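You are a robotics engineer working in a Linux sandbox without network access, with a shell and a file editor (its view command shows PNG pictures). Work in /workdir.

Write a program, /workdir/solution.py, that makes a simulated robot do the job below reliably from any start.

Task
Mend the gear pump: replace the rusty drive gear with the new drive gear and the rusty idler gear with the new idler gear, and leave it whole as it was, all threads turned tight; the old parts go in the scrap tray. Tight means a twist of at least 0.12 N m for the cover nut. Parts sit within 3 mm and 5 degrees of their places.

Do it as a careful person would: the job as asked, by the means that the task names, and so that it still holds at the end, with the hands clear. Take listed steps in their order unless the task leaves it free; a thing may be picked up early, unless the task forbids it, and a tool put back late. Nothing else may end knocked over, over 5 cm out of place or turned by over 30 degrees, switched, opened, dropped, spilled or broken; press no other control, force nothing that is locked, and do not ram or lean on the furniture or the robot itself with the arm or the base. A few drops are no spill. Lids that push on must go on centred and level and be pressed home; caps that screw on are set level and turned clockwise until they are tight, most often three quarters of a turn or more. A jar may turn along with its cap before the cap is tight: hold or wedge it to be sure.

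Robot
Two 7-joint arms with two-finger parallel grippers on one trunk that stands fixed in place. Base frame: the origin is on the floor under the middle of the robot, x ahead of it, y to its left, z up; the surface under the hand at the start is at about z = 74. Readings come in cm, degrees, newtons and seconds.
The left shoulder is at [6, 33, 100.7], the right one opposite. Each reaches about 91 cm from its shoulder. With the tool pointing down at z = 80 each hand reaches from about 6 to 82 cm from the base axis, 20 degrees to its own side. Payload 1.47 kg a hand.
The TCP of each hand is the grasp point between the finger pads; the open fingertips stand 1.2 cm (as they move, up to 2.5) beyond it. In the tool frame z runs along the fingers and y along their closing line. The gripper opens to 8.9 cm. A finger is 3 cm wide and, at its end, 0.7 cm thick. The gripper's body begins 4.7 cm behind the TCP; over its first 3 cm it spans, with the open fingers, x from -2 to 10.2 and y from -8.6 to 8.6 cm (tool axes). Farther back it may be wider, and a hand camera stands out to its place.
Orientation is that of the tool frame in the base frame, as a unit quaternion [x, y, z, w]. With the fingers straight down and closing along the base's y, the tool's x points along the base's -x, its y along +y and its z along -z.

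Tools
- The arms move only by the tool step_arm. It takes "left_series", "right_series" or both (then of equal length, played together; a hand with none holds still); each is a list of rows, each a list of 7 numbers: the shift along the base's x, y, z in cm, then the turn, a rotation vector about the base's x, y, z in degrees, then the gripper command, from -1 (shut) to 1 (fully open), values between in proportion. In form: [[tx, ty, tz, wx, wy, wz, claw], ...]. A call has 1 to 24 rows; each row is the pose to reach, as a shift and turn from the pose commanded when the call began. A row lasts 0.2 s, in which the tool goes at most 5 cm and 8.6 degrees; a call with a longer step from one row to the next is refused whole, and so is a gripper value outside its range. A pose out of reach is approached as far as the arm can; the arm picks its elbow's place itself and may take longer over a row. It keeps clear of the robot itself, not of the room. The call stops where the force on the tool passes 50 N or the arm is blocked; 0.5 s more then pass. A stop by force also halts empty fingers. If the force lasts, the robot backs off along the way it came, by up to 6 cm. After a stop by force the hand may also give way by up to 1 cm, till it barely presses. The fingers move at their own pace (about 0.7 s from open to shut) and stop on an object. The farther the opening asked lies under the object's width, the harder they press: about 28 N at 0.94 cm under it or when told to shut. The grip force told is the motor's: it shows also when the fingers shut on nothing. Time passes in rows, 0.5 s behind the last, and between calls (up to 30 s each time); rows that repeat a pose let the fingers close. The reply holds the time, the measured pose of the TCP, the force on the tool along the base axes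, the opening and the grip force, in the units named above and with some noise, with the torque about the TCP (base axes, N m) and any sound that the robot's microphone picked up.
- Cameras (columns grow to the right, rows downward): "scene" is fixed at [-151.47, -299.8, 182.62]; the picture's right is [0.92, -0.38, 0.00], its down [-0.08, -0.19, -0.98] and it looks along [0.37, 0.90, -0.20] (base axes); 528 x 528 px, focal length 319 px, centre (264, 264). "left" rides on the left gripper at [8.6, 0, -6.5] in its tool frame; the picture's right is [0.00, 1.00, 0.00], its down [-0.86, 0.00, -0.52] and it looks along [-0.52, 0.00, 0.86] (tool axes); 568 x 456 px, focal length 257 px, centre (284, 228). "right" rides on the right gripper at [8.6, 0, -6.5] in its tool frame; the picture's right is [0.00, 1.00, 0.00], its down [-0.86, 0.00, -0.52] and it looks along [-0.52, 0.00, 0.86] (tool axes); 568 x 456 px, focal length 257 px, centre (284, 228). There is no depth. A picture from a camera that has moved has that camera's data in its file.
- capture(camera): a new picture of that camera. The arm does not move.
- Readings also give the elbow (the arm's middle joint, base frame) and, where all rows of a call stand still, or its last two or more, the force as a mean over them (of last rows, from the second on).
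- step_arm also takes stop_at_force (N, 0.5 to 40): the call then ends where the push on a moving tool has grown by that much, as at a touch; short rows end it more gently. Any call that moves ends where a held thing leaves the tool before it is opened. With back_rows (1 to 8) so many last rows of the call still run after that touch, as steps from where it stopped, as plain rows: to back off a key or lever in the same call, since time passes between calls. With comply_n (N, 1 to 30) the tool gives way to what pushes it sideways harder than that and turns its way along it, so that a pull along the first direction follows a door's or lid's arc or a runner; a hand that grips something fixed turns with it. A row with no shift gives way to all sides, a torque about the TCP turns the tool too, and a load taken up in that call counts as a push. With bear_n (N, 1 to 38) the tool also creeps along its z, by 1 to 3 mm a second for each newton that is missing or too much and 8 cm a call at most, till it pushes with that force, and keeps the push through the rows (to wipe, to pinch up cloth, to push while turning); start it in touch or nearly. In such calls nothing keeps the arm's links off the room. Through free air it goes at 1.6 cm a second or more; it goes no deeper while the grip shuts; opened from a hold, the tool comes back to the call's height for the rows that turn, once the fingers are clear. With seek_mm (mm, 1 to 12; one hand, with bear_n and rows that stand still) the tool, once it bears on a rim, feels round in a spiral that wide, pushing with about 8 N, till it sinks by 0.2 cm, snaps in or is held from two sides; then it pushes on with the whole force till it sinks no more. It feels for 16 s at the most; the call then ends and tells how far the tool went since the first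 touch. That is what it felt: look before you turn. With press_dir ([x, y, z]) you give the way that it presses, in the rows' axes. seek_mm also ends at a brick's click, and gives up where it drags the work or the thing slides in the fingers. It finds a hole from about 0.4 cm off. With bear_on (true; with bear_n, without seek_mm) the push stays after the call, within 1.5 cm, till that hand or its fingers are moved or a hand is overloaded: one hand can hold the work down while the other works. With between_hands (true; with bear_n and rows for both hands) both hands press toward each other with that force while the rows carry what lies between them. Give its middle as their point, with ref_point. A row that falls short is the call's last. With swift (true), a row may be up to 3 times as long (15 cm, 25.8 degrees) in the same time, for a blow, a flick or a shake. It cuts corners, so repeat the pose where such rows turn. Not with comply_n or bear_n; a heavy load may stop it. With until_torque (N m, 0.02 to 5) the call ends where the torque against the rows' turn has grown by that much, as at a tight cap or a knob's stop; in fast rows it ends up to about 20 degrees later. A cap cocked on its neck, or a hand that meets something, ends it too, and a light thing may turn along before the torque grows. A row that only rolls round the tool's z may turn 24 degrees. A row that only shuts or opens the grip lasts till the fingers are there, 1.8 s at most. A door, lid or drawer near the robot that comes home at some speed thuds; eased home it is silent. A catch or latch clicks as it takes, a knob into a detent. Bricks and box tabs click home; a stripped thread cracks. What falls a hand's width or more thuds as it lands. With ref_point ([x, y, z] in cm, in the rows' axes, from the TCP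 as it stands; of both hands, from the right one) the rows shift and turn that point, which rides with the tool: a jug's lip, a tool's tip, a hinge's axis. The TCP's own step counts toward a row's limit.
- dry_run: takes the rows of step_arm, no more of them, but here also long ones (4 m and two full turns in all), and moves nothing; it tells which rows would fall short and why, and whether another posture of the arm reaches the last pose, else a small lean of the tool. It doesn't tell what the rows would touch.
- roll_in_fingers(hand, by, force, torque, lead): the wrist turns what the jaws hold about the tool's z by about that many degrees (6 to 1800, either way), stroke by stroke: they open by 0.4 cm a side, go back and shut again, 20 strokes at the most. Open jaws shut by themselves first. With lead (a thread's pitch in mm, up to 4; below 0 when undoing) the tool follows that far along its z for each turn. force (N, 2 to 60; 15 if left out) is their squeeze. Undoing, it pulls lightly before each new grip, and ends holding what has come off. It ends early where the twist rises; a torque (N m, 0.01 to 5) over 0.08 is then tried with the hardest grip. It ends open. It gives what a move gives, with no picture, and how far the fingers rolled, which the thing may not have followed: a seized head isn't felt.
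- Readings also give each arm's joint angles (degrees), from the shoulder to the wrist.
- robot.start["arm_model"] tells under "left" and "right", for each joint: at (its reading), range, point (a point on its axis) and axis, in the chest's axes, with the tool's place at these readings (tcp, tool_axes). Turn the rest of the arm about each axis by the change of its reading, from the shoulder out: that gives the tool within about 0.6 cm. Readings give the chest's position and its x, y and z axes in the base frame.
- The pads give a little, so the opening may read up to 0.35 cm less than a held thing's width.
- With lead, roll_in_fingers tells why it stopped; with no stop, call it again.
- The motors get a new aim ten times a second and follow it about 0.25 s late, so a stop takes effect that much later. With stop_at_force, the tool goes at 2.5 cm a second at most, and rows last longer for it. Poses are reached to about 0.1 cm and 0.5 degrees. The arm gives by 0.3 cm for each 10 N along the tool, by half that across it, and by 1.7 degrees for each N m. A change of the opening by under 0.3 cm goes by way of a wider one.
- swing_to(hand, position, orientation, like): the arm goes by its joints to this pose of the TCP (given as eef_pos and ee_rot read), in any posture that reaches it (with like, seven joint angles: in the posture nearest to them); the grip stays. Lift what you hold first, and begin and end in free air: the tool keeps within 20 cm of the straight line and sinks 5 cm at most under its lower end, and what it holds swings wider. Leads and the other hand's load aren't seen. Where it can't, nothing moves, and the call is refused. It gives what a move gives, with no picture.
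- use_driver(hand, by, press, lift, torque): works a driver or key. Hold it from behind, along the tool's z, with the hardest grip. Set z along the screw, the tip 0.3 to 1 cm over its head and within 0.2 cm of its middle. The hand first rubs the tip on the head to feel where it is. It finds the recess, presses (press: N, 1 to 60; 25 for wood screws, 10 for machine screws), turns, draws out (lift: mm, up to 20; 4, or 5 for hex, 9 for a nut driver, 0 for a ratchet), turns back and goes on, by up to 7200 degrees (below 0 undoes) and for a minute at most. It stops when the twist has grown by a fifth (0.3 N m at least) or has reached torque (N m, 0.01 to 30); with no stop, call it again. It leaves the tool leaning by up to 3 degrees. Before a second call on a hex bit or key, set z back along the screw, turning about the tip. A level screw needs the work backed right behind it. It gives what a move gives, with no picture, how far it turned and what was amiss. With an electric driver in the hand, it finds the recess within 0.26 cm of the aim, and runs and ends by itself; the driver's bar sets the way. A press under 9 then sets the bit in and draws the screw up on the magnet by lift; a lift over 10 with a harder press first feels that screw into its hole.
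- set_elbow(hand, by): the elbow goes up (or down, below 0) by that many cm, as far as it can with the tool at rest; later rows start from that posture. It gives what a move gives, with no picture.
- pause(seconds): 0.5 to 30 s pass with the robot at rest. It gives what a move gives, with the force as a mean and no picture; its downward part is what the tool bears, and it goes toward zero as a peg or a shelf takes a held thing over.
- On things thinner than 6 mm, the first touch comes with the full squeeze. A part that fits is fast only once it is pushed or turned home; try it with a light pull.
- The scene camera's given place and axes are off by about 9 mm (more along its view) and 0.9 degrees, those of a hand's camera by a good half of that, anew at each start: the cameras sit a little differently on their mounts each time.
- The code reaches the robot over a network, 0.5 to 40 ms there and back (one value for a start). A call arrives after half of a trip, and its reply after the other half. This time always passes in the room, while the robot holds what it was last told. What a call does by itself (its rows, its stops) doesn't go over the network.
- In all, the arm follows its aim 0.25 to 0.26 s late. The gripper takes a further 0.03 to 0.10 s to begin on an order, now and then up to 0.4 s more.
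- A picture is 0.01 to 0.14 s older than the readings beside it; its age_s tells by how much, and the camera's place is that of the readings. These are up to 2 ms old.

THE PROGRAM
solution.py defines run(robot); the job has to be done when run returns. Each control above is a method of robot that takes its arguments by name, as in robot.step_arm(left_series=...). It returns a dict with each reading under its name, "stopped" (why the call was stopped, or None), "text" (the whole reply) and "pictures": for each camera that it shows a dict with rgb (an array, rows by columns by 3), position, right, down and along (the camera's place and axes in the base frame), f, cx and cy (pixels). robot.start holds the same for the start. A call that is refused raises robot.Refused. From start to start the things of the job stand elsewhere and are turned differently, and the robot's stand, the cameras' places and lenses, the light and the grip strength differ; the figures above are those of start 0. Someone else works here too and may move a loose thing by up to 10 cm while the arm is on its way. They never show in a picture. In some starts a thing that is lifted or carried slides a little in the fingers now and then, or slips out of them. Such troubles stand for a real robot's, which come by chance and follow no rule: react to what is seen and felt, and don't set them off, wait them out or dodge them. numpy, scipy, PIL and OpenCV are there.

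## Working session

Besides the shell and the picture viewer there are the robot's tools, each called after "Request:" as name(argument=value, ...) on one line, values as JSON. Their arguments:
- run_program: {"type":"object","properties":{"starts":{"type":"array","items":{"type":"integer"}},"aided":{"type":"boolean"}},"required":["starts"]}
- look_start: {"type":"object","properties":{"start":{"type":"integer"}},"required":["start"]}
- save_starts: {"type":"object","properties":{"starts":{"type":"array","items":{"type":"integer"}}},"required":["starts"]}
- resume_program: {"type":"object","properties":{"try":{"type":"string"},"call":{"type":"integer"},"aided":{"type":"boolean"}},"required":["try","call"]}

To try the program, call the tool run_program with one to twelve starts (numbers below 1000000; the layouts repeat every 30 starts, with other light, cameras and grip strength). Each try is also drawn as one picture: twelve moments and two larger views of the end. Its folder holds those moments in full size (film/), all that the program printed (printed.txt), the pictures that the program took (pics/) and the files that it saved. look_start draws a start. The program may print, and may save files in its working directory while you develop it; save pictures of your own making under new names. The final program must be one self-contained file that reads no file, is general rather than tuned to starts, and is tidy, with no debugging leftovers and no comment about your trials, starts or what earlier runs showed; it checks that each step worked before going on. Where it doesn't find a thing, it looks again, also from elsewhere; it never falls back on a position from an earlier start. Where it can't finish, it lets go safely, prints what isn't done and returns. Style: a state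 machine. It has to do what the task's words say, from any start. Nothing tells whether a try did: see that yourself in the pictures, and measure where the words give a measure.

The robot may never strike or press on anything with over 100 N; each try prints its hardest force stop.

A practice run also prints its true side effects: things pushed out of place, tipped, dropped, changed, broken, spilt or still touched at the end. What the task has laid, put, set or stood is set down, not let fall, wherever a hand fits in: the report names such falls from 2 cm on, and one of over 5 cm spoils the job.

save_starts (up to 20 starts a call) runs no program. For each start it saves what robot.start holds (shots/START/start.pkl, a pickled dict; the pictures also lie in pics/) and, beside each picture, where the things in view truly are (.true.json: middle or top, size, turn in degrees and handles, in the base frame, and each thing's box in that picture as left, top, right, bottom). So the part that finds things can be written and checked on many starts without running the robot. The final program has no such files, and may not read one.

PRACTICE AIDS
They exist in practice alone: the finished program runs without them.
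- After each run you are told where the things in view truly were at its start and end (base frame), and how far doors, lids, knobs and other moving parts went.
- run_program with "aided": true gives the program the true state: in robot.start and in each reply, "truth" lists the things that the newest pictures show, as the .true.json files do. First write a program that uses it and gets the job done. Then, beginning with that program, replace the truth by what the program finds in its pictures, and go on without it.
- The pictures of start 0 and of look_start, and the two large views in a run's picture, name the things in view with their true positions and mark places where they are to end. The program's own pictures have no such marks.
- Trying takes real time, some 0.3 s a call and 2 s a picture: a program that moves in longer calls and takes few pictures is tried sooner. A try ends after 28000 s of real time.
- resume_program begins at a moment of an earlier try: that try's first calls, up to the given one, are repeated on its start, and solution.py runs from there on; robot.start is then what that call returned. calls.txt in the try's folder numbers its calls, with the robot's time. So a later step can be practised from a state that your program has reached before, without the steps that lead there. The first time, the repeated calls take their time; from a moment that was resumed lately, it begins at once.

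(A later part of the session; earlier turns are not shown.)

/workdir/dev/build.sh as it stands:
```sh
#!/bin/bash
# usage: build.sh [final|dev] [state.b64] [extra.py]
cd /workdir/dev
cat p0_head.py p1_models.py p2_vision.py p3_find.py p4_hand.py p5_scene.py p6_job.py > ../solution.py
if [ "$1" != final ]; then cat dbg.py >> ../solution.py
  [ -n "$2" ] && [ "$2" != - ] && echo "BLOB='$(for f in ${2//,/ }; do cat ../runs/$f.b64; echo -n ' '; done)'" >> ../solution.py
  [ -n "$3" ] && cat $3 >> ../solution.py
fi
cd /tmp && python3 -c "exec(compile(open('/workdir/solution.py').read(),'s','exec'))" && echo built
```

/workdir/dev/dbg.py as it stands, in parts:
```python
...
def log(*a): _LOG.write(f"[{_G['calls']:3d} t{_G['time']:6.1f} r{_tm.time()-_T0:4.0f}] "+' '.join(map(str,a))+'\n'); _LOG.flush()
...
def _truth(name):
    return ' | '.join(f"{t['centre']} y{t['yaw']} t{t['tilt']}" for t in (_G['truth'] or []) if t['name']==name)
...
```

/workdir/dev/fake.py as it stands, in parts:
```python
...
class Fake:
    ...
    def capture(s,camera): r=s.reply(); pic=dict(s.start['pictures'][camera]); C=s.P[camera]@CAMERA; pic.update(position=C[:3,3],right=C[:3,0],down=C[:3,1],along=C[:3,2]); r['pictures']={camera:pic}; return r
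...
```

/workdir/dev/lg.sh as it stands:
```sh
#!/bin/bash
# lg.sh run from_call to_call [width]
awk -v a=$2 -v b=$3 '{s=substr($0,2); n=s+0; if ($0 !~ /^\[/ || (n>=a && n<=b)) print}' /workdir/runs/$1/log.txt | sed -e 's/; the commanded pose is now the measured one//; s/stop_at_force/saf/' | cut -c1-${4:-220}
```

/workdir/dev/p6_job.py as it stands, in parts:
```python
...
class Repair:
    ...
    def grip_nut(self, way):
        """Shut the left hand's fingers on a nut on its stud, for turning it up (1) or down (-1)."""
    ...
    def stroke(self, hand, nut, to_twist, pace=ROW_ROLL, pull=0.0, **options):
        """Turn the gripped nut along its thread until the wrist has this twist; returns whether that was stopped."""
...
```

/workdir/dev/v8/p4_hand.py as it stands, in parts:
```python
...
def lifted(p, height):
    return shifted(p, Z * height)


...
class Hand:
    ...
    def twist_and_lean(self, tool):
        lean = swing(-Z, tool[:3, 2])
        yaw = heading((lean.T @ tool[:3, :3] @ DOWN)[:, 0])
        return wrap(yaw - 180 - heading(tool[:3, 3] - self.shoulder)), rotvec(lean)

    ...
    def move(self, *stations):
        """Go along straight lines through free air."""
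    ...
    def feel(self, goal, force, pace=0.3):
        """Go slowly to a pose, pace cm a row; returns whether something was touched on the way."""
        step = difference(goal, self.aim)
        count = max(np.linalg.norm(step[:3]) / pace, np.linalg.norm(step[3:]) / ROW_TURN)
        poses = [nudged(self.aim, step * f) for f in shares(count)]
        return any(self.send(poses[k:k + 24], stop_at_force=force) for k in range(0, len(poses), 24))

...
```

```bash
cd /workdir/dev; grep -E "STATE|PRINT|INJECT|REFIT|FIND_|GRIP|PLACE|EXAMINE" ../runs/032_start123/log.txt | sed -n 8,70p | cut -c1-230
```

```text
[ 44 t  52.0 r  85]   FIND_FIXTURE rack [ 57.85 -17.33  74.05] [-0.  -0.  -0.3] 0.67 4.2s
[ 56 t  68.9 r 106]   FIND_GEAR idler [39.74 11.71 77.94] axis [-0. -0.  1.] 0.61 TRUE [39.7, 11.7, 77.4] y115.0 t0 1.6s
[ 56 t  68.9 r 106]   EXAMINE [40.   11.5  74.06] 2.5 True [('new drive gear', 'lost'), ('new idler gear', 'loose')]
[ 68 t  80.2 r 123]   FIND_GEAR drive [60.11  7.55 77.94] axis [0. 0. 1.] 0.60 TRUE [60.1, 7.6, 78.7] y64.0 t0 1.7s
[ 68 t  80.2 r 123]   EXAMINE [60.5   7.5  74.06] 2.5 True [('new drive gear', 'loose')]
[ 68 t  80.2 r 123] STATE unscrew cover nut rss 342
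[ 71 t  84.7 r 127]   GRIP left width 1.7 mounts True lean in part 0 twist,lean -97.0 0.0 gaps 0.4
[ 73 t  85.8 r 129]   REFIT cover nut seated score 0.65 change [ 0.02 -0.01 -0.06] [0.  0.1 2.2] mid [50.99 14.32 83.65] y2.4 t0.1 TRUE [51.0, 14.3, 83.7] y-90.0 t0 | [51.0, 2.7, 83.7] y-90.0 t0 0.2s
[ 93 t 159.3 r 239] STATE set_aside cover nut rss 342
[ 94 t 159.3 r 241] INJECT cover nut row 0 of 8
[ 96 t 162.6 r 244] PRINT In set_aside: the cover nut slipped out of the fingers
[ 96 t 162.6 r 244] STATE recover cover nut rss 342
[ 97 t 163.9 r 246] STATE hunt cover nut rss 342
[109 t 172.4 r 259]   FIND_NUT [46.92 13.56 74.06] [-0.  -0.  22.7] 0.34 TRUE [51.0, 14.3, 84.6] y102.0 t0 | [51.0, 2.7, 83.7] y-90.0 t0 0.5s
[109 t 172.4 r 259]   FIND_NUT [54.45 13.6  75.91] [69.  69.7 69.7] 0.37 TRUE [51.0, 14.3, 84.6] y102.0 t0 | [51.0, 2.7, 83.7] y-90.0 t0 0.5s
[109 t 172.4 r 260]   FIND_NUT [50.69 10.62 83.81] [73.1 62.9 62.9] 0.35 TRUE [51.0, 14.3, 84.6] y102.0 t0 | [51.0, 2.7, 83.7] y-90.0 t0 0.9s
[109 t 172.4 r 261]   REFIT cover nut seated score 0.33 change [-0.01 -0.01  0.58] [ 0. -0. 17.] mid [50.96 14.32 84.29] y17.1 t0.0 TRUE [51.0, 14.3, 84.6] y102.0 t0 | [51.0, 2.7, 83.7] y-90.0 t0 0.6s
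[109 t 172.4 r 261]   REFIT cover nut seated score 0.64 change [ 0.   -0.01  0.23] [ 0.1 -0.  12. ] mid [50.98 14.31 84.64] y12.1 t0.1 TRUE [51.0, 14.3, 84.6] y102.0 t0 | [51.0, 2.7, 83.7] y-90.0 t0 0.7s
[109 t 172.4 r 262]   REFIT cover nut seated score 0.64 change [ 0.   -0.01 -0.46] [ 0.1 -0.  11.9] mid [50.98 14.31 84.64] y12.1 t0.1 TRUE [51.0, 14.3, 84.6] y102.0 t0 | [51.0, 2.7, 83.7] y-90.0 t0 0.6s
[109 t 172.4 r 262]   EXAMINE [50.97 14.33 74.06] 4.0 True [('cover nut', 'stud')]
[109 t 172.4 r 262] STATE unscrew cover nut rss 342
[111 t 177.8 r 266]   GRIP left width 1.7 mounts True lean in part 0 twist,lean -145.0 0.0 gaps 0.75
[113 t 178.8 r 268]   REFIT cover nut seated score 0.69 change [ 0.   -0.01  0.03] [0.  0.  0.5] mid [50.98 14.3  84.67] y12.6 t0.1 TRUE [51.0, 14.3, 84.6] y102.0 t0 | [51.0, 2.7, 83.7] y-90.0 t0 0.2s
[136 t 262.4 r 372] PRINT In unscrew: the nut does not turn
[136 t 262.4 r 372] STATE recover cover nut rss 342
[138 t 264.3 r 374] STATE unscrew cover nut rss 342
[140 t 266.9 r 377]   GRIP left width 1.7 mounts True lean in part 0 twist,lean -110.0 0.0 gaps 0.75
[142 t 267.9 r 379]   REFIT cover nut seated score 0.29 change [ 0.   -0.   -0.64] [ 0.   0.  23.9] mid [50.98 14.32 85.12] y131.7 t0.0 TRUE [51.0, 14.3, 84.6] y97.0 t0 | [51.0, 2.7, 83.7] y-90.0 t0 0.3s
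[142 t 267.9 r 379] PRINT In unscrew: the cover nut is not where it was
[142 t 267.9 r 379] STATE recover cover nut rss 342
[142 t 267.9 r 379] STATE hunt cover nut rss 342
[154 t 277.8 r 394]   FIND_NUT [47.16 13.43 74.06] [-0.  -0.  25.5] 0.34 TRUE [51.0, 14.3, 84.6] y97.0 t0 | [51.0, 2.7, 83.7] y-90.0 t0 0.7s
[154 t 277.8 r 395]   FIND_NUT [51.07 14.06 75.91] [ 19.8 116.9 116.9] 0.49 TRUE [51.0, 14.3, 84.6] y97.0 t0 | [51.0, 2.7, 83.7] y-90.0 t0 0.7s
[154 t 277.8 r 397]   FIND_NUT [50.86 10.45 82.96] [-0.   0.  20.1] 0.32 TRUE [51.0, 14.3, 84.6] y97.0 t0 | [51.0, 2.7, 83.7] y-90.0 t0 1.9s
[154 t 277.8 r 398]   REFIT cover nut seated score 0.46 change [0.01 0.01 0.67] [-0.   0.  10.5] mid [50.98 14.34 84.38] y10.7 t0.0 TRUE [51.0, 14.3, 84.6] y97.0 t0 | [51.0, 2.7, 83.7] y-90.0 t0 0.8s
[154 t 277.8 r 398]   REFIT cover nut seated score 0.66 change [ 0.01 -0.03  0.23] [ 0.1 -0.   6.2] mid [50.98 14.29 84.64] y6.4 t0.1 TRUE [51.0, 14.3, 84.6] y97.0 t0 | [51.0, 2.7, 83.7] y-90.0 t0 0.8s
[154 t 277.8 r 399]   REFIT cover nut seated score 0.65 change [ 0.01 -0.02 -0.44] [ 0.1 -0.   5.2] mid [50.98 14.3  84.67] y5.3 t0.1 TRUE [51.0, 14.3, 84.6] y97.0 t0 | [51.0, 2.7, 83.7] y-90.0 t0 0.9s
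[154 t 277.8 r 399]   EXAMINE [50.97 14.32 74.06] 4.0 True [('cover nut', 'stud')]
[154 t 277.8 r 399] STATE unscrew cover nut rss 342
[156 t 285.1 r 405]   GRIP left width 1.7 mounts True lean in part 0 twist,lean -91.0 0.0 gaps 0.75
[158 t 286.1 r 407]   REFIT cover nut seated score 0.59 change [ 0.  -0.   0.1] [0.  0.  1.4] mid [50.98 14.29 84.74] y7.8 t0.1 TRUE [51.0, 14.3, 84.6] y97.0 t0 | [51.0, 2.7, 83.7] y-90.0 t0 0.3s
[183 t 368.9 r 511] PRINT In unscrew: the fingers missed the nut
[183 t 368.9 r 511] STATE recover cover nut rss 342
[185 t 371.0 r 514] STATE hunt cover nut rss 342
[197 t 379.2 r 527]   FIND_NUT [54.07 15.6  74.91] [  0.1 127.2 127.2] 0.43 TRUE [51.0, 14.3, 84.6] y97.0 t0 | [51.0, 2.7, 83.7] y-90.0 t0 0.6s
[197 t 379.2 r 527]   FIND_NUT [54.62 15.62 75.91] [  0.4 127.1 127.1] 0.38 TRUE [51.0, 14.3, 84.6] y97.0 t0 | [51.0, 2.7, 83.7] y-90.0 t0 0.6s
[197 t 379.2 r 528]   FIND_NUT [50.51 11.02 83.81] [84.7 35.9 35.9] 0.32 TRUE [51.0, 14.3, 84.6] y97.0 t0 | [51.0, 2.7, 83.7] y-90.0 t0 1.0s
[197 t 379.2 r 529]   REFIT cover nut seated score 0.31 change [ 0.01 -0.01  0.3 ] [0.  0.  7.6] mid [50.98 14.32 84.01] y7.7 t0.0 TRUE [51.0, 14.3, 84.6] y97.0 t0 | [51.0, 2.7, 83.7] y-90.0 t0 0.8s
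[197 t 379.2 r 530]   REFIT cover nut seated score 0.67 change [ 0.02 -0.01  0.21] [0.1 0.  9.1] mid [51.   14.31 84.62] y9.2 t0.1 TRUE [51.0, 14.3, 84.6] y97.0 t0 | [51.0, 2.7, 83.7] y-90.0 t0 0.8s
[197 t 379.2 r 531]   REFIT cover nut seated score 0.67 change [ 0.02 -0.01 -0.49] [0.1 0.  9.1] mid [50.99 14.31 84.62] y9.3 t0.1 TRUE [51.0, 14.3, 84.6] y97.0 t0 | [51.0, 2.7, 83.7] y-90.0 t0 0.8s
[197 t 379.2 r 531]   EXAMINE [50.97 14.32 74.06] 4.0 True [('cover nut', 'stud')]
[197 t 379.2 r 531] STATE unscrew cover nut rss 342
[199 t 387.7 r 537]   GRIP left width 1.7 mounts True lean in part 0 twist,lean -148.0 0.0 gaps 0.75
[201 t 388.7 r 540]   REFIT cover nut seated score 0.70 change [ 0.   -0.    0.05] [ 0.   0.  -2.2] mid [51.   14.31 84.67] y7.1 t0.1 TRUE [51.0, 14.3, 84.6] y97.0 t0 | [51.0, 2.7, 83.7] y-90.0 t0 0.3s
[218 t 450.7 r 614] PRINT In unscrew: the nut does not turn
[218 t 450.7 r 614] STATE recover cover nut rss 342
[220 t 452.8 r 616] STATE unscrew cover nut rss 342
[222 t 454.8 r 618]   GRIP left width 1.7 mounts True lean in part 0 twist,lean -140.0 0.0 gaps 0.75
[224 t 455.8 r 620]   REFIT cover nut seated score 0.64 change [ 0.   -0.   -0.73] [ 0.   0.  -5.9] mid [50.97 14.32 84.75] y131.2 t0.0 TRUE [51.0, 14.3, 84.6] y98.0 t0 | [51.0, 2.7, 83.7] y-90.0 t0 0.2s
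[243 t 511.6 r 687] PRINT In unscrew: the nut does not turn
[243 t 511.6 r 687] STATE recover cover nut rss 342
[245 t 513.7 r 689] STATE unscrew cover nut rss 342
[247 t 514.5 r 690]   GRIP left width 1.7 mounts True lean in part 0 twist,lean -117.0 0.0 gaps 0.75
```

```bash
cd /workdir/dev; ./lg.sh 032_start123 95 175 210 | grep -v -E "LOOK|FIND_|REFIT"
```

```text
[ 96 t 162.6 r 244] PRINT In set_aside: the cover nut slipped out of the fingers
[ 96 t 162.6 r 244] STATE recover cover nut rss 342
[ 97 t 163.9 r 246]    step_ l n2  [51.07 18.19 90.45] F [0.05, 0.0, 0.07] T [0.01, 0.02, -0.01] op 3.21 0.2 j [22, 5, -4, 122, 0, 53, 128] 
[ 97 t 163.9 r 246] STATE hunt cover nut rss 342
[ 99 t 165.3 r 247]    step_ l n4  [51.07 14.36 94.09] F [1.7, 0.5, -0.3] T [0.02, 0.0, 0.0] op 8.91 0.1 j [22, 5, 1, 116, 0, 60, 75] 
[103 t 168.4 r 251]    step_ l n7  [51.07 14.31 94.04] F [0.1, 0.2, 0.3] T [-0.01, 0.02, -0.04] op 8.91 0.1 j [17, 5, 6, 116, 0, 59, -45] 
[107 t 171.4 r 255]    step_ l n7  [47.87 15.67 93.62] F [-0.7, -0.7, -0.4] T [-0.01, -0.03, 0.02] op 8.91 0.1 j [17, -10, 6, 138, 2, 38, -136] 
[109 t 172.4 r 262]   COLOUR_FITS cover nut True 0.0s
[109 t 172.4 r 262]   EXAMINE [50.97 14.33 74.06] 4.0 True [('cover nut', 'stud')]
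[109 t 172.4 r 262] STATE unscrew cover nut rss 342
[111 t 177.8 r 266]    step_ l n3  [50.99 14.32 92.23] F [0.5, 0.4, 0.5] T [-0.01, 0.0, 0.01] op 8.91 0.0 j [17, 6, 6, 117, -1, 57, -145] 
[111 t 177.8 r 266]   GRIP left width 1.7 mounts True lean in part 0 twist,lean -145.0 0.0 gaps 0.75
[114 t 180.3 r 269]    step_ l n1  [51.01 14.32 91.18] F [-0.6, 1.0, -0.4] T [-0.02, 0.02, 0.01] op 3.18 0.0 j [17, 7, 6, 118, -1, 55, -144] 
[115 t 182.8 r 271]    step_ l n10 {'saf': 6} [51.06 14.36 86.79] F [1.1, 0.1, -0.2] T [0.02, -0.01, 0.02] op 3.18 0.0 j [17, 11, 6, 121, -2, 48, -144] 
[116 t 184.2 r 273]    step_ l n3  [51.06 14.32 86.77] F [0.16, -0.37, -0.27] T [-0.05, 0.01, 0.0] op 1.66 28.1 j [17, 10, 6, 121, -1, 48, -144] 
[117 t 187.9 r 279]    step_ l n16  [50.96 14.36 86.83] F [-2.3, 0.36, -6.1] T [0.04, 0.01, 0.02] op 1.66 27.9 j [44, 11, -22, 121, 6, 49, 146] 
[118 t 193.3 r 284]    step_ l n16  [51.06 14.33 86.9 ] F [0.7, -0.6, 0.1] T [0.0, 0.0, -0.03] op 1.66 27.5 j [14, 10, 8, 121, -2, 48, -149] 
[119 t 197.2 r 290]    step_ l n17  [51.03 14.31 86.95] F [-1.2, -0.66, -6.67] T [-0.05, 0.02, -0.04] op 1.75 27.7 j [41, 11, -19, 121, 5, 49, 146] 
[120 t 202.7 r 296]    step_ l n16  [51.08 14.34 86.98] F [1.5, -0.9, -0.2] T [0.03, -0.01, -0.01] op 1.69 28.0 j [12, 10, 10, 121, -2, 48, -149] 
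[121 t 206.7 r 302]    step_ l n17  [51.02 14.29 87.11] F [2.34, -2.56, -0.34] T [-0.04, 0.01, 0.01] op 1.69 27.9 j [39, 11, -17, 121, 4, 49, 147] 
[122 t 207.7 r 305]    step_ l n4 {'saf': 5} [51.02 14.29 87.11] F [-1.0, -0.9, 0.3] T [0.01, 0.04, 0.05] op 1.69 27.7 j [39, 11, -17, 121, 4, 49, 147] stopped in row 3 (left hand): FORCE; lies on the row's lin
[123 t 208.4 r 306]    step_ l n1  [51.02 14.3  87.11] F [-0.27, -1.44, 0.07] T [-0.02, 0.05, 0.03] op 1.69 27.9 j [38, 11, -17, 121, 4, 49, 147] 
[124 t 213.0 r 310]    step_ l n16  [51.06 14.33 86.91] F [-0.5, -0.8, -0.3] T [0.03, 0.04, -0.01] op 1.69 28.2 j [10, 11, 13, 121, -3, 48, -148] 
[125 t 216.9 r 316]    step_ l n17  [50.99 14.34 86.95] F [0.47, -0.6, -6.98] T [0.01, 0.0, 0.0] op 1.73 27.6 j [38, 11, -16, 121, 4, 49, 147] 
[126 t 222.0 r 322]    step_ l n16  [51.01 14.33 86.94] F [-0.9, -0.4, 0.7] T [-0.01, 0.02, 0.0] op 1.73 28.3 j [10, 11, 13, 121, -3, 49, -148] 
[127 t 225.9 r 328]    step_ l n17  [50.99 14.35 87.08] F [-1.97, -1.35, -4.0] T [0.01, 0.03, 0.01] op 1.67 28.4 j [38, 11, -16, 121, 4, 49, 147] 
[128 t 231.3 r 334]    step_ l n16  [51.06 14.33 87.14] F [0.5, -0.1, 0.1] T [0.01, 0.01, -0.01] op 1.67 27.9 j [10, 10, 13, 121, -3, 49, -148] 
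[129 t 235.2 r 339]    step_ l n17  [51.01 14.32 87.24] F [1.57, -2.1, -6.03] T [-0.04, -0.04, 0.0] op 1.67 28.6 j [38, 10, -16, 121, 4, 49, 147] 
[130 t 240.2 r 345]    step_ l n16  [51.06 14.32 87.28] F [0.5, -0.2, -0.6] T [0.0, 0.03, -0.01] op 1.71 27.5 j [11, 10, 12, 121, -3, 49, -149] 
[131 t 244.1 r 350]    step_ l n17  [51.01 14.33 87.36] F [0.62, -2.87, -4.12] T [-0.02, 0.02, -0.02] op 1.69 28.0 j [37, 10, -15, 121, 3, 49, 148] 
[132 t 249.1 r 355]    step_ l n16  [51.07 14.32 87.41] F [1.3, 0.8, 0.3] T [0.06, 0.0, -0.03] op 1.74 27.7 j [10, 10, 12, 121, -3, 50, -148] 
[133 t 253.0 r 361]    step_ l n17  [51.   14.33 87.5 ] F [-1.65, -0.77, -6.03] T [0.0, 0.03, 0.07] op 1.68 28.1 j [38, 10, -16, 121, 4, 50, 147] 
[134 t 258.6 r 367]    step_ l n16  [51.04 14.33 87.51] F [0.0, -0.1, 0.0] T [0.01, -0.02, 0.0] op 1.68 27.8 j [11, 10, 12, 121, -3, 49, -148] 
[135 t 261.4 r 371]    step_ l n17  [51.1  14.37 87.76] F [-0.8, 0.4, 3.2] T [0.09, 0.02, -0.01] op 0.01 21.2 j [26, 10, -4, 121, 1, 50, 70] stopped in row 12 (left hand): the held thing left the tool
[136 t 262.4 r 372] PRINT In unscrew: the nut does not turn
[136 t 262.4 r 372] STATE recover cover nut rss 342
[137 t 263.6 r 374]    step_ l n2  [51.12 14.4  87.78] F [-0.15, 0.01, 0.08] T [-0.01, 0.03, -0.03] op 3.2 0.1 j [26, 10, -4, 121, 1, 50, 70] 
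[138 t 264.3 r 374]    step_ l n1  [51.06 14.44 90.02] F [0.2, 0.5, -0.4] T [0.0, -0.05, -0.01] op 3.2 0.0 j [26, 8, -4, 119, 1, 53, 70] 
[138 t 264.3 r 374] STATE unscrew cover nut rss 342
[140 t 266.9 r 377]    step_ l n9  [51.05 14.34 93.39] F [0.1, -0.4, -0.2] T [0.03, 0.0, 0.01] op 8.87 0.1 j [14, 5, 9, 116, -1, 58, -109] 
[140 t 266.9 r 377]   GRIP left width 1.7 mounts True lean in part 0 twist,lean -110.0 0.0 gaps 0.75
[142 t 267.9 r 379] PRINT In unscrew: the cover nut is not where it was
[142 t 267.9 r 379] STATE recover cover nut rss 342
[142 t 267.9 r 379] STATE hunt cover nut rss 342
[144 t 270.7 r 382]    step_ l n6  [47.92 15.54 93.71] F [0.1, 0.5, 0.2] T [-0.01, 0.0, 0.02] op 8.87 0.0 j [14, -10, 9, 138, 3, 38, -47] 
[148 t 274.1 r 387]    step_ l n9  [51.05 14.24 94.11] F [-0.1, 0.6, 0.0] T [0.02, -0.05, -0.02] op 8.87 0.0 j [5, 5, 18, 116, -2, 59, 106] 
[152 t 276.8 r 390]    step_ l n5  [51.03 14.24 94.12] F [0.1, 0.3, -0.1] T [0.0, 0.0, -0.01] op 8.87 0.1 j [2, 5, 21, 116, -2, 60, 16] 
[154 t 277.8 r 399]   COLOUR_FITS cover nut True 0.0s
[154 t 277.8 r 399]   EXAMINE [50.97 14.32 74.06] 4.0 True [('cover nut', 'stud')]
[154 t 277.8 r 399] STATE unscrew cover nut rss 342
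[156 t 285.1 r 405]    step_ l n6  [50.96 14.28 92.29] F [-0.2, -0.4, 0.0] T [0.01, -0.02, 0.01] op 8.87 0.0 j [-1, 6, 25, 118, -3, 57, -89] 
[156 t 285.1 r 405]   GRIP left width 1.7 mounts True lean in part 0 twist,lean -91.0 0.0 gaps 0.75
[159 t 287.7 r 409]    step_ l n1  [51.  14.3 91.4] F [-0.3, 1.1, -0.2] T [-0.01, -0.01, 0.0] op 3.17 0.0 j [-1, 7, 25, 118, -4, 55, -87] 
[160 t 290.2 r 411]    step_ l n10 {'saf': 6} [51.05 14.24 86.95] F [-0.6, -0.9, 0.9] T [-0.02, -0.02, 0.0] op 3.17 0.0 j [-1, 11, 24, 121, -6, 48, -86] 
[161 t 291.7 r 413]    step_ l n3  [50.97 14.27 87.  ] F [-1.11, 0.42, 0.34] T [-0.01, 0.02, -0.03] op 1.71 28.3 j [-1, 11, 24, 121, -6, 48, -86] 
[162 t 295.1 r 419]    step_ l n14  [51.04 14.28 87.04] F [2.95, 0.76, -5.31] T [-0.03, -0.05, -0.01] op 1.71 27.8 j [21, 10, 2, 121, 0, 48, 150] 
[163 t 300.0 r 424]    step_ l n16  [51.04 14.33 87.02] F [-1.4, 2.5, -1.2] T [0.09, 0.0, 0.01] op 1.72 27.8 j [-4, 12, 28, 121, -7, 49, -145] 
[164 t 303.9 r 430]    step_ l n17  [51.07 14.22 87.16] F [1.5, -1.12, -5.1] T [-0.03, -0.05, 0.0] op 1.68 28.4 j [22, 10, 0, 121, 0, 49, 150] 
[165 t 309.1 r 436]    step_ l n16  [51.05 14.32 87.19] F [-0.6, 2.8, -0.2] T [0.04, 0.02, 0.01] op 1.7 27.7 j [-3, 11, 26, 121, -7, 49, -145] 
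[166 t 313.0 r 442]    step_ l n17  [51.02 14.29 87.28] F [1.21, -0.64, -4.26] T [-0.07, 0.08, 0.02] op 1.69 27.3 j [23, 10, -1, 121, 0, 49, 150] 
[167 t 318.1 r 448]    step_ l n16  [50.94 14.32 87.32] F [-2.2, 1.8, 2.4] T [0.07, -0.01, 0.03] op 1.69 28.1 j [-2, 11, 25, 121, -6, 49, -146] 
[168 t 322.1 r 453]    step_ l n17  [51.06 14.22 87.41] F [4.63, -1.84, -5.41] T [-0.02, -0.08, 0.0] op 1.69 27.9 j [24, 10, -1, 121, 0, 49, 150] 
[169 t 327.2 r 459]    step_ l n16  [51.05 14.32 87.41] F [-0.3, 2.0, 0.0] T [0.08, 0.03, 0.0] op 1.73 27.7 j [-1, 11, 24, 121, -6, 50, -146] 
[170 t 331.1 r 465]    step_ l n17  [51.02 14.31 87.5 ] F [1.65, -0.22, -1.05] T [-0.01, 0.0, 0.01] op 1.68 27.7 j [24, 10, -1, 121, 0, 49, 150] 
[171 t 332.2 r 466]    step_ l n4 {'saf': 5} [51.02 14.31 87.5 ] F [-0.3, 0.3, -0.3] T [0.03, 0.04, 0.03] op 1.68 27.5 j [24, 10, -1, 121, 0, 49, 150] stopped in row 2 (left hand): FORCE; lies on the row's line
[172 t 332.9 r 467]    step_ l n1  [51.02 14.31 87.5 ] F [-0.73, 0.93, -0.23] T [0.01, 0.04, 0.01] op 1.68 27.7 j [24, 10, -1, 121, 0, 49, 150] 
[173 t 337.6 r 472]    step_ l n16  [51.   14.32 87.26] F [-0.2, 2.3, 0.0] T [0.04, -0.01, -0.04] op 1.68 28.0 j [-1, 11, 24, 121, -6, 49, -146] 
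[174 t 342.3 r 478]    step_ l n17  [51.06 14.27 87.37] F [1.45, -0.47, -0.92] T [-0.02, -0.04, 0.04] op 1.68 27.9 j [24, 10, -2, 121, 1, 49, 149] 
[175 t 343.3 r 480]    step_ l n4 {'saf': 5} [51.05 14.28 87.42] F [-1.6, 0.9, -0.4] T [0.02, 0.01, -0.03] op 1.68 27.7 j [24, 10, -2, 121, 1, 49, 149] stopped in row 2 (left hand): FORCE; lies on the row's lin
```

```bash
cd /workdir/dev; ./lg.sh 032_start123 73 96 210 | grep -v -E "LOOK|FIND_"; grep -c . ../runs/032_start123/calls.txt; sed -n 90,100p ../runs/032_start123/calls.txt; grep -l "'stud')\]" ../runs/*/log.txt; grep -H "does not come off\|does not turn\|missed the nut" ../runs/*/log.txt | grep -v 032_start123 | cut -c1-140
```

```text
[ 73 t  85.8 r 129]   REFIT cover nut seated score 0.65 change [ 0.02 -0.01 -0.06] [0.  0.1 2.2] mid [50.99 14.32 83.65] y2.4 t0.1 TRUE [51.0, 14.3, 83.7] y-90.0 t0 | [51.0, 2.7, 83.7] y-90.0 t0 0.2s
[ 74 t  87.2 r 130]    step_ l n1  [51.   14.36 90.28] F [0.5, -0.4, -0.7] T [-0.01, 0.0, 0.02] op 3.16 0.0 j [-15, 9, 39, 119, -7, 54, -90] 
[ 75 t  89.9 r 133]    step_ l n10 {'saf': 6} [50.95 14.33 85.73] F [0.1, 0.2, 0.2] T [-0.01, 0.0, 0.02] op 3.16 0.0 j [-13, 14, 37, 122, -12, 47, -87] 
[ 76 t  91.4 r 137]    step_ l n3  [50.98 14.31 85.77] F [0.1, -0.27, 0.04] T [-0.02, -0.04, -0.08] op 1.72 27.5 j [-13, 14, 37, 122, -12, 47, -87] 
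[ 77 t  94.8 r 146]    step_ l n14  [50.98 14.34 85.87] F [2.73, -1.33, -5.71] T [-0.02, -0.09, -0.02] op 1.72 28.2 j [15, 11, 8, 122, -2, 47, 152] 
[ 78 t  99.7 r 152]    step_ l n16  [50.96 14.33 85.86] F [0.6, -1.1, -0.1] T [-0.01, -0.01, -0.03] op 1.68 27.7 j [-16, 15, 40, 122, -13, 47, -141] 
[ 79 t 103.6 r 161]    step_ l n17  [50.99 14.32 85.99] F [2.49, -1.49, -6.6] T [-0.07, -0.02, 0.0] op 1.68 27.8 j [18, 11, 5, 122, -1, 47, 151] 
[ 80 t 108.6 r 166]    step_ l n16  [51.02 14.3  85.99] F [2.8, -0.3, 0.5] T [-0.04, 0.0, 0.01] op 1.68 27.5 j [-10, 14, 34, 122, -10, 48, -143] 
[ 81 t 112.5 r 174]    step_ l n17  [51.   14.31 86.13] F [2.78, -1.48, -5.79] T [-0.04, -0.1, -0.03] op 1.68 28.2 j [21, 11, 2, 122, 0, 47, 150] 
[ 82 t 117.6 r 179]    step_ l n16  [50.96 14.31 86.16] F [-1.0, -0.2, 0.3] T [0.02, -0.01, -0.01] op 1.68 28.0 j [-7, 13, 30, 122, -9, 48, -144] 
[ 83 t 121.5 r 186]    step_ l n17  [50.97 14.34 86.27] F [1.32, -1.04, -4.95] T [-0.01, 0.0, 0.02] op 1.68 28.1 j [23, 11, 0, 122, 0, 47, 150] 
[ 84 t 126.5 r 191]    step_ l n16  [50.94 14.32 86.3 ] F [0.1, -1.5, 1.0] T [-0.01, 0.03, -0.02] op 1.68 27.3 j [-5, 12, 28, 122, -8, 47, -145] 
[ 85 t 130.4 r 199]    step_ l n17  [50.97 14.38 86.42] F [1.7, -1.3, -4.28] T [-0.07, -0.01, 0.05] op 1.68 28.3 j [24, 11, -1, 122, 0, 48, 150] 
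[ 86 t 135.4 r 203]    step_ l n16  [50.94 14.33 86.37] F [0.2, -0.9, -0.3] T [-0.02, -0.02, -0.02] op 1.68 27.8 j [-3, 12, 27, 122, -7, 48, -144] 
[ 87 t 139.3 r 212]    step_ l n17  [50.95 14.35 86.52] F [2.51, -1.53, -4.36] T [-0.04, -0.06, 0.01] op 1.68 27.8 j [24, 10, -2, 122, 0, 48, 150] 
[ 88 t 144.2 r 217]    step_ l n16  [50.96 14.32 86.51] F [-0.5, -0.5, 0.6] T [0.01, -0.01, -0.03] op 1.68 27.8 j [-2, 12, 26, 122, -7, 48, -145] 
[ 89 t 148.2 r 224]    step_ l n17  [50.96 14.32 86.63] F [2.26, -1.3, -6.59] T [-0.04, -0.08, 0.01] op 1.68 27.5 j [25, 10, -2, 122, 1, 48, 150] 
[ 90 t 153.1 r 229]    step_ l n16  [50.98 14.3  86.68] F [0.0, 0.9, 0.4] T [-0.02, 0.0, -0.01] op 1.68 27.4 j [-2, 12, 25, 122, -6, 48, -146] 
[ 91 t 157.0 r 236]    step_ l n17  [51.   14.35 87.01] F [-0.04, -0.02, -0.11] T [0.01, 0.0, 0.01] op 1.68 27.9 j [25, 10, -3, 121, 1, 48, 150] 
[ 92 t 158.4 r 238]    step_ l n4 {'saf': 5} [50.94 14.36 88.26] F [0.6, 0.3, -0.2] T [0.02, 0.0, -0.01] op 1.68 28.0 j [25, 9, -3, 121, 0, 50, 150] 
[ 93 t 159.3 r 239]    step_ l n2  [50.95 14.36 88.27] F [0.22, 0.06, -0.01] T [-0.01, 0.0, 0.0] op 1.68 27.9 j [25, 9, -3, 121, 0, 50, 150] 
[ 93 t 159.3 r 239] STATE set_aside cover nut rss 342
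[ 94 t 159.3 r 241] INJECT cover nut row 0 of 8
[ 96 t 162.6 r 244] PRINT In set_aside: the cover nut slipped out of the fingers
[ 96 t 162.6 r 244] STATE recover cover nut rss 342
478
90 153.1 s step_arm
91 157.0 s step_arm
92 158.4 s step_arm
93 159.3 s step_arm
94 160.0 s dry_run
95 161.3 s step_arm
96 162.6 s step_arm
97 163.9 s step_arm
98 164.0 s dry_run
99 165.3 s step_arm
100 166.4 s pause
../runs/018_start14/log.txt
../runs/032_start123/log.txt
```

```bash
cd /workdir/dev; n=$(grep -n "'stud')\]" ../runs/018_start14/log.txt | head -1 | cut -d: -f1); sed -n "$((n-3)),$((n+22))p" ../runs/018_start14/log.txt | grep -v LOOK | cut -c1-200; ls ../runs/032_start123/*.b64 | head -8
cat > x6.py <<'E'
def SCRIPT(j):
    nut=j.part; _G['state']='script'
    def truth(tag):
        r=j.robot.capture(camera='left'); log(tag,_truth('cover nut'))
    hand,grip=j.grip_nut(1); truth('gripped')
    top=hand.aim
    for f in (4,8,12,18):
        st=hand.feel(lifted(top,1.2),f,pace=.15); truth(f'pull {f} {st}')
        if not st: return
        hand.move(top)
    tw=hand.twist_and_lean(hand.aim)[0]
    for a in (60,120,180):
        j.stroke(hand,nut,tw+a,pull=.25); truth(f'ccw {a} {hand.force}')
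E
./build.sh dev 032_start123/s0109_unscrew x6.py
```

```text
[114 t 193.6 r 283]   REFIT cover nut seated score 0.34 change [-0.01  0.01  0.44] [-0.  -0.   8.5] mid [50.98 14.36 84.16] y8.6 t0.0 TRUE [51.0, 14.3, 84.6] y98.0 t0 | [51.0, 2.7, 83.7] y-90.0 t0 1.0
[114 t 193.6 r 284]   REFIT cover nut seated score 0.64 change [ 0.   -0.02  0.21] [ 0. -0.  8.] mid [50.99 14.34 84.64] y8.1 t0.0 TRUE [51.0, 14.3, 84.6] y98.0 t0 | [51.0, 2.7, 83.7] y-90.0 t0 1.0s
[114 t 193.6 r 285]   REFIT cover nut seated score 0.64 change [ 0.   -0.01 -0.48] [ 0. -0.  8.] mid [50.99 14.34 84.65] y8.0 t0.0 TRUE [51.0, 14.3, 84.6] y98.0 t0 | [51.0, 2.7, 83.7] y-90.0 t0 1.0s
[114 t 193.6 r 285]   EXAMINE [50.98 14.36 74.08] 4.0 True [('cover nut', 'stud')]
[114 t 193.6 r 285] STATE unscrew cover nut rss 332
[116 t 201.1 r 292]    step_ l n5  [51.01 14.24 92.26] F [1.2, -1.1, 0.0] T [0.0, 0.07, 0.01] op 8.89 0.6 j [20, 6, 3, 117, 0, 57, -149] 
[116 t 201.1 r 292]   GRIP left width 1.7 mounts True lean in part 0 twist,lean -149.0 0.0 gaps 0.75
[118 t 202.1 r 295]   REFIT cover nut seated score 0.66 change [ 0.   -0.01  0.06] [0.  0.  1.7] mid [50.99 14.33 84.69] y9.8 t0.1 TRUE [51.0, 14.3, 84.6] y98.0 t0 | [51.0, 2.7, 83.7] y-90.0 t0 0.2s
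[119 t 203.6 r 296]    step_ l n1  [50.98 14.27 91.24] F [-0.3, 0.4, -0.3] T [-0.02, 0.0, -0.01] op 3.18 0.0 j [20, 7, 3, 118, 0, 55, -147] 
[120 t 206.2 r 298]    step_ l n10 {'stop_at_force': 6} [51.02 14.26 86.72] F [0.4, 0.1, 0.5] T [0.01, 0.01, -0.03] op 3.18 0.1 j [19, 11, 3, 121, -1, 48, -147] 
[121 t 207.7 r 301]    step_ l n3  [51.   14.31 86.75] F [-0.35, 0.55, 0.17] T [0.01, 0.01, 0.0] op 1.73 24.7 j [19, 11, 3, 121, -1, 48, -147] 
[122 t 211.5 r 307]    step_ l n16  [51.03 14.31 87.16] F [0.7, -0.3, -1.41] T [-0.01, 0.0, 0.01] op 1.73 25.0 j [46, 11, -24, 121, 6, 49, 146] 
[123 t 212.8 r 309]    step_ l n4 {'stop_at_force': 5} [51.02 14.32 88.32] F [0.0, -0.5, -0.2] T [0.01, -0.02, 0.05] op 1.73 24.6 j [46, 10, -24, 120, 5, 51, 147] 
[124 t 213.8 r 311]    step_ l n2  [51.02 14.33 88.31] F [0.35, -0.15, -0.27] T [-0.03, 0.0, 0.04] op 1.73 25.2 j [46, 10, -24, 120, 5, 51, 147] 
[124 t 213.8 r 311] STATE set_aside cover nut rss 332
[126 t 216.5 r 320]    step_ l n8  [51.45 25.94 90.39] F [1.2, 0.1, 0.6] T [0.03, -0.01, 0.0] op 1.65 25.0 j [34, 3, -25, 125, 1, 52, 68] 
[128 t 217.6 r 323]   REFIT cover nut held score 0.60 change [-0.1  -0.03  0.37] [-0.1  2.2  0. ] mid [51.47 25.86 87.96] y-119.8 t2.4 TRUE [51.5, 25.9, 88.0] y30.0 t0 | [51.0, 2.7, 83.7] y-90.0 t0 0.
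[128 t 217.6 r 323]   SLID
[130 t 219.2 r 326]    step_ l n1  [51.67 26.06 90.75] F [0.2, -1.0, 0.2] T [0.0, -0.02, -0.02] op 1.65 25.5 j [33, 3, -25, 124, 4, 54, 65] 
[132 t 220.3 r 328]   REFIT cover nut held score 0.59 change [ 0.01 -0.01 -0.  ] [-0.   0.5  0. ] mid [51.55 25.9  88.34] y-119.9 t0.6 TRUE [51.6, 26.0, 88.4] y30.0 t2 | [51.0, 2.7, 83.7] y-90.0 t0 0.
[132 t 220.3 r 328]   PLACE [51.5  26.   74.08] tilt 0 twist,lean 68.0 2.0 cam -0.0
[133 t 225.8 r 337]    step_ l n24 {'stop_at_force': 5} [51.64 26.14 78.68] F [-0.8, 0.4, -0.8] T [0.0, 0.01, -0.01] op 1.65 25.1 j [34, 18, -26, 129, 17, 36, 56] 
[134 t 227.9 r 341]    step_ l n16 {'stop_at_force': 3} [51.66 26.09 77.18] F [-0.1, 0.3, -0.4] T [0.0, -0.03, -0.01] op 1.65 25.6 j [33, 20, -25, 129, 18, 34, 54] stopped in row 8 (left hand): FORCE;
../runs/032_start123/s0068_unscrew.b64
../runs/032_start123/s0093_set_aside.b64
../runs/032_start123/s0096_recover.b64
../runs/032_start123/s0097_hunt.b64
../runs/032_start123/s0109_unscrew.b64
../runs/032_start123/s0136_recover.b64
../runs/032_start123/s0138_unscrew.b64
../runs/032_start123/s0142_hunt.b64
built
```

Request:
resume_program(try="032_start123", call=109, aided=true)

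```text
start 123: the program ran to its end; ended at 184 s after 13 calls; force stops 0; side effects: gp nut0 is still touched; picture: runs/033_start123/film.png
truly, at the start (base frame, cm): new drive gear middle [60.1, 7.6, 78.7], turned 64.0 degrees; new idler gear middle [39.7, 11.7, 77.4], turned 115.0 degrees; wear plate middle [51.0, 8.5, 80.9], turned -90.0 degrees; pump cover middle [51.0, 8.5, 82.4], turned -90.0 degrees; cover nut middle [51.0, 14.3, 83.7], turned -90.0 degrees; cover nut middle [51.0, 2.7, 83.7], turned -90.0 degrees; rusty drive gear middle [51.0, 10.3, 80.3], turned -90.0 degrees; scrap top [40.0, -17.5, 74.4], turned -90.0 degrees; scrap tray middle [40.0, -17.5, 75.7], turned -90.0 degrees; leaflet middle [80.2, 7.2, 87.3], turned -96.0 degrees
truly, at the end (base frame, cm): new drive gear middle [60.1, 7.6, 78.7], turned 64.0 degrees; new idler gear middle [39.7, 11.7, 77.4], turned 115.0 degrees; wear plate middle [51.0, 8.5, 80.9], turned -90.0 degrees; pump cover middle [51.0, 8.5, 82.4], turned -90.0 degrees; cover nut middle [51.0, 14.3, 85.8], turned 102.0 degrees; cover nut middle [51.0, 2.7, 83.7], turned -90.0 degrees; rusty drive gear middle [51.0, 10.3, 80.3], turned -90.0 degrees; scrap top [40.0, -17.5, 74.4], turned -90.0 degrees; leaflet middle [80.2, 7.2, 87.3], turned -96.0 degrees; scrap tray middle [40.0, -17.5, 75.7], turned -90.0 degrees
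```

```bash
cd /workdir/dev; cut -c1-220 ../runs/033_start123/log.txt
```

```text
[111 t 173.7 r 178]    step_ l n3  [50.99 14.27 92.27] F [0.5, -0.4, 0.7] T [-0.01, 0.0, 0.0] op 8.86 0.0 j [17, 6, 6, 117, -1, 57, -145] 
[111 t 173.7 r 178]   GRIP left width 1.7 mounts True lean in part 0 twist,lean -145.0 0.0 gaps 0.75
[113 t 174.7 r 180]   LOOK 21 left aim-tool [ 0.02  0.01  0.01  0.07 -0.12 -0.03]
[113 t 174.7 r 180]   REFIT cover nut seated score 0.69 change [ 0.   -0.    0.05] [ 0.   0.  -0.6] mid [50.98 14.31 84.69] y11.6 t0.1 TRUE [51.0, 14.3, 84.6] y102.0 t0 | [51.0, 2.7, 83.7] y-90.0 t0 0.2s
[114 t 176.2 r 181]    step_ l n1  [51.05 14.37 91.25] F [-1.0, -0.1, 0.6] T [-0.03, 0.0, -0.02] op 3.21 0.1 j [17, 7, 6, 118, -1, 55, -146] 
[115 t 178.9 r 184]    step_ l n10 {'stop_at_force': 6} [51.   14.38 86.73] F [-0.3, -0.8, -0.2] T [0.02, 0.04, 0.0] op 3.21 0.1 j [17, 10, 6, 122, -1, 48, -145] 
[116 t 180.2 r 185]    step_ l n3  [51.02 14.33 86.77] F [-0.02, -0.3, 0.02] T [0.02, 0.02, 0.02] op 1.7 27.8 j [17, 10, 6, 122, -1, 48, -145] 
[117 t 180.2 r 186] gripped [51.0, 14.3, 84.6] y102.0 t0 | [51.0, 2.7, 83.7] y-90.0 t0
[118 t 181.4 r 187]    step_ l n8 {'stop_at_force': 4} [51.02 14.33 86.77] F [0.4, -0.7, -0.4] T [-0.01, -0.03, 0.0] op 1.7 27.9 j [17, 10, 6, 122, -1, 48, -145] stopped in row 3 (left hand): FORCE; lies on the row's lin
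[119 t 181.4 r 188] pull 4 True [51.0, 14.3, 84.6] y102.0 t0 | [51.0, 2.7, 83.7] y-90.0 t0
[120 t 182.2 r 189]    step_ l n1  [51.02 14.33 86.77] F [-0.08, -0.18, -0.1] T [-0.02, -0.02, 0.0] op 1.7 28.3 j [17, 10, 6, 122, -1, 48, -145] 
[121 t 184.3 r 192]    step_ l n8 {'stop_at_force': 8} [51.02 14.31 87.98] F [0.1, 0.3, 0.0] T [0.01, 0.04, 0.01] op 1.7 28.6 j [17, 9, 6, 121, -1, 50, -145] 
[122 t 184.3 r 193] pull 8 False [51.0, 14.3, 85.8] y102.0 t0 | [51.0, 2.7, 83.7] y-90.0 t0
```

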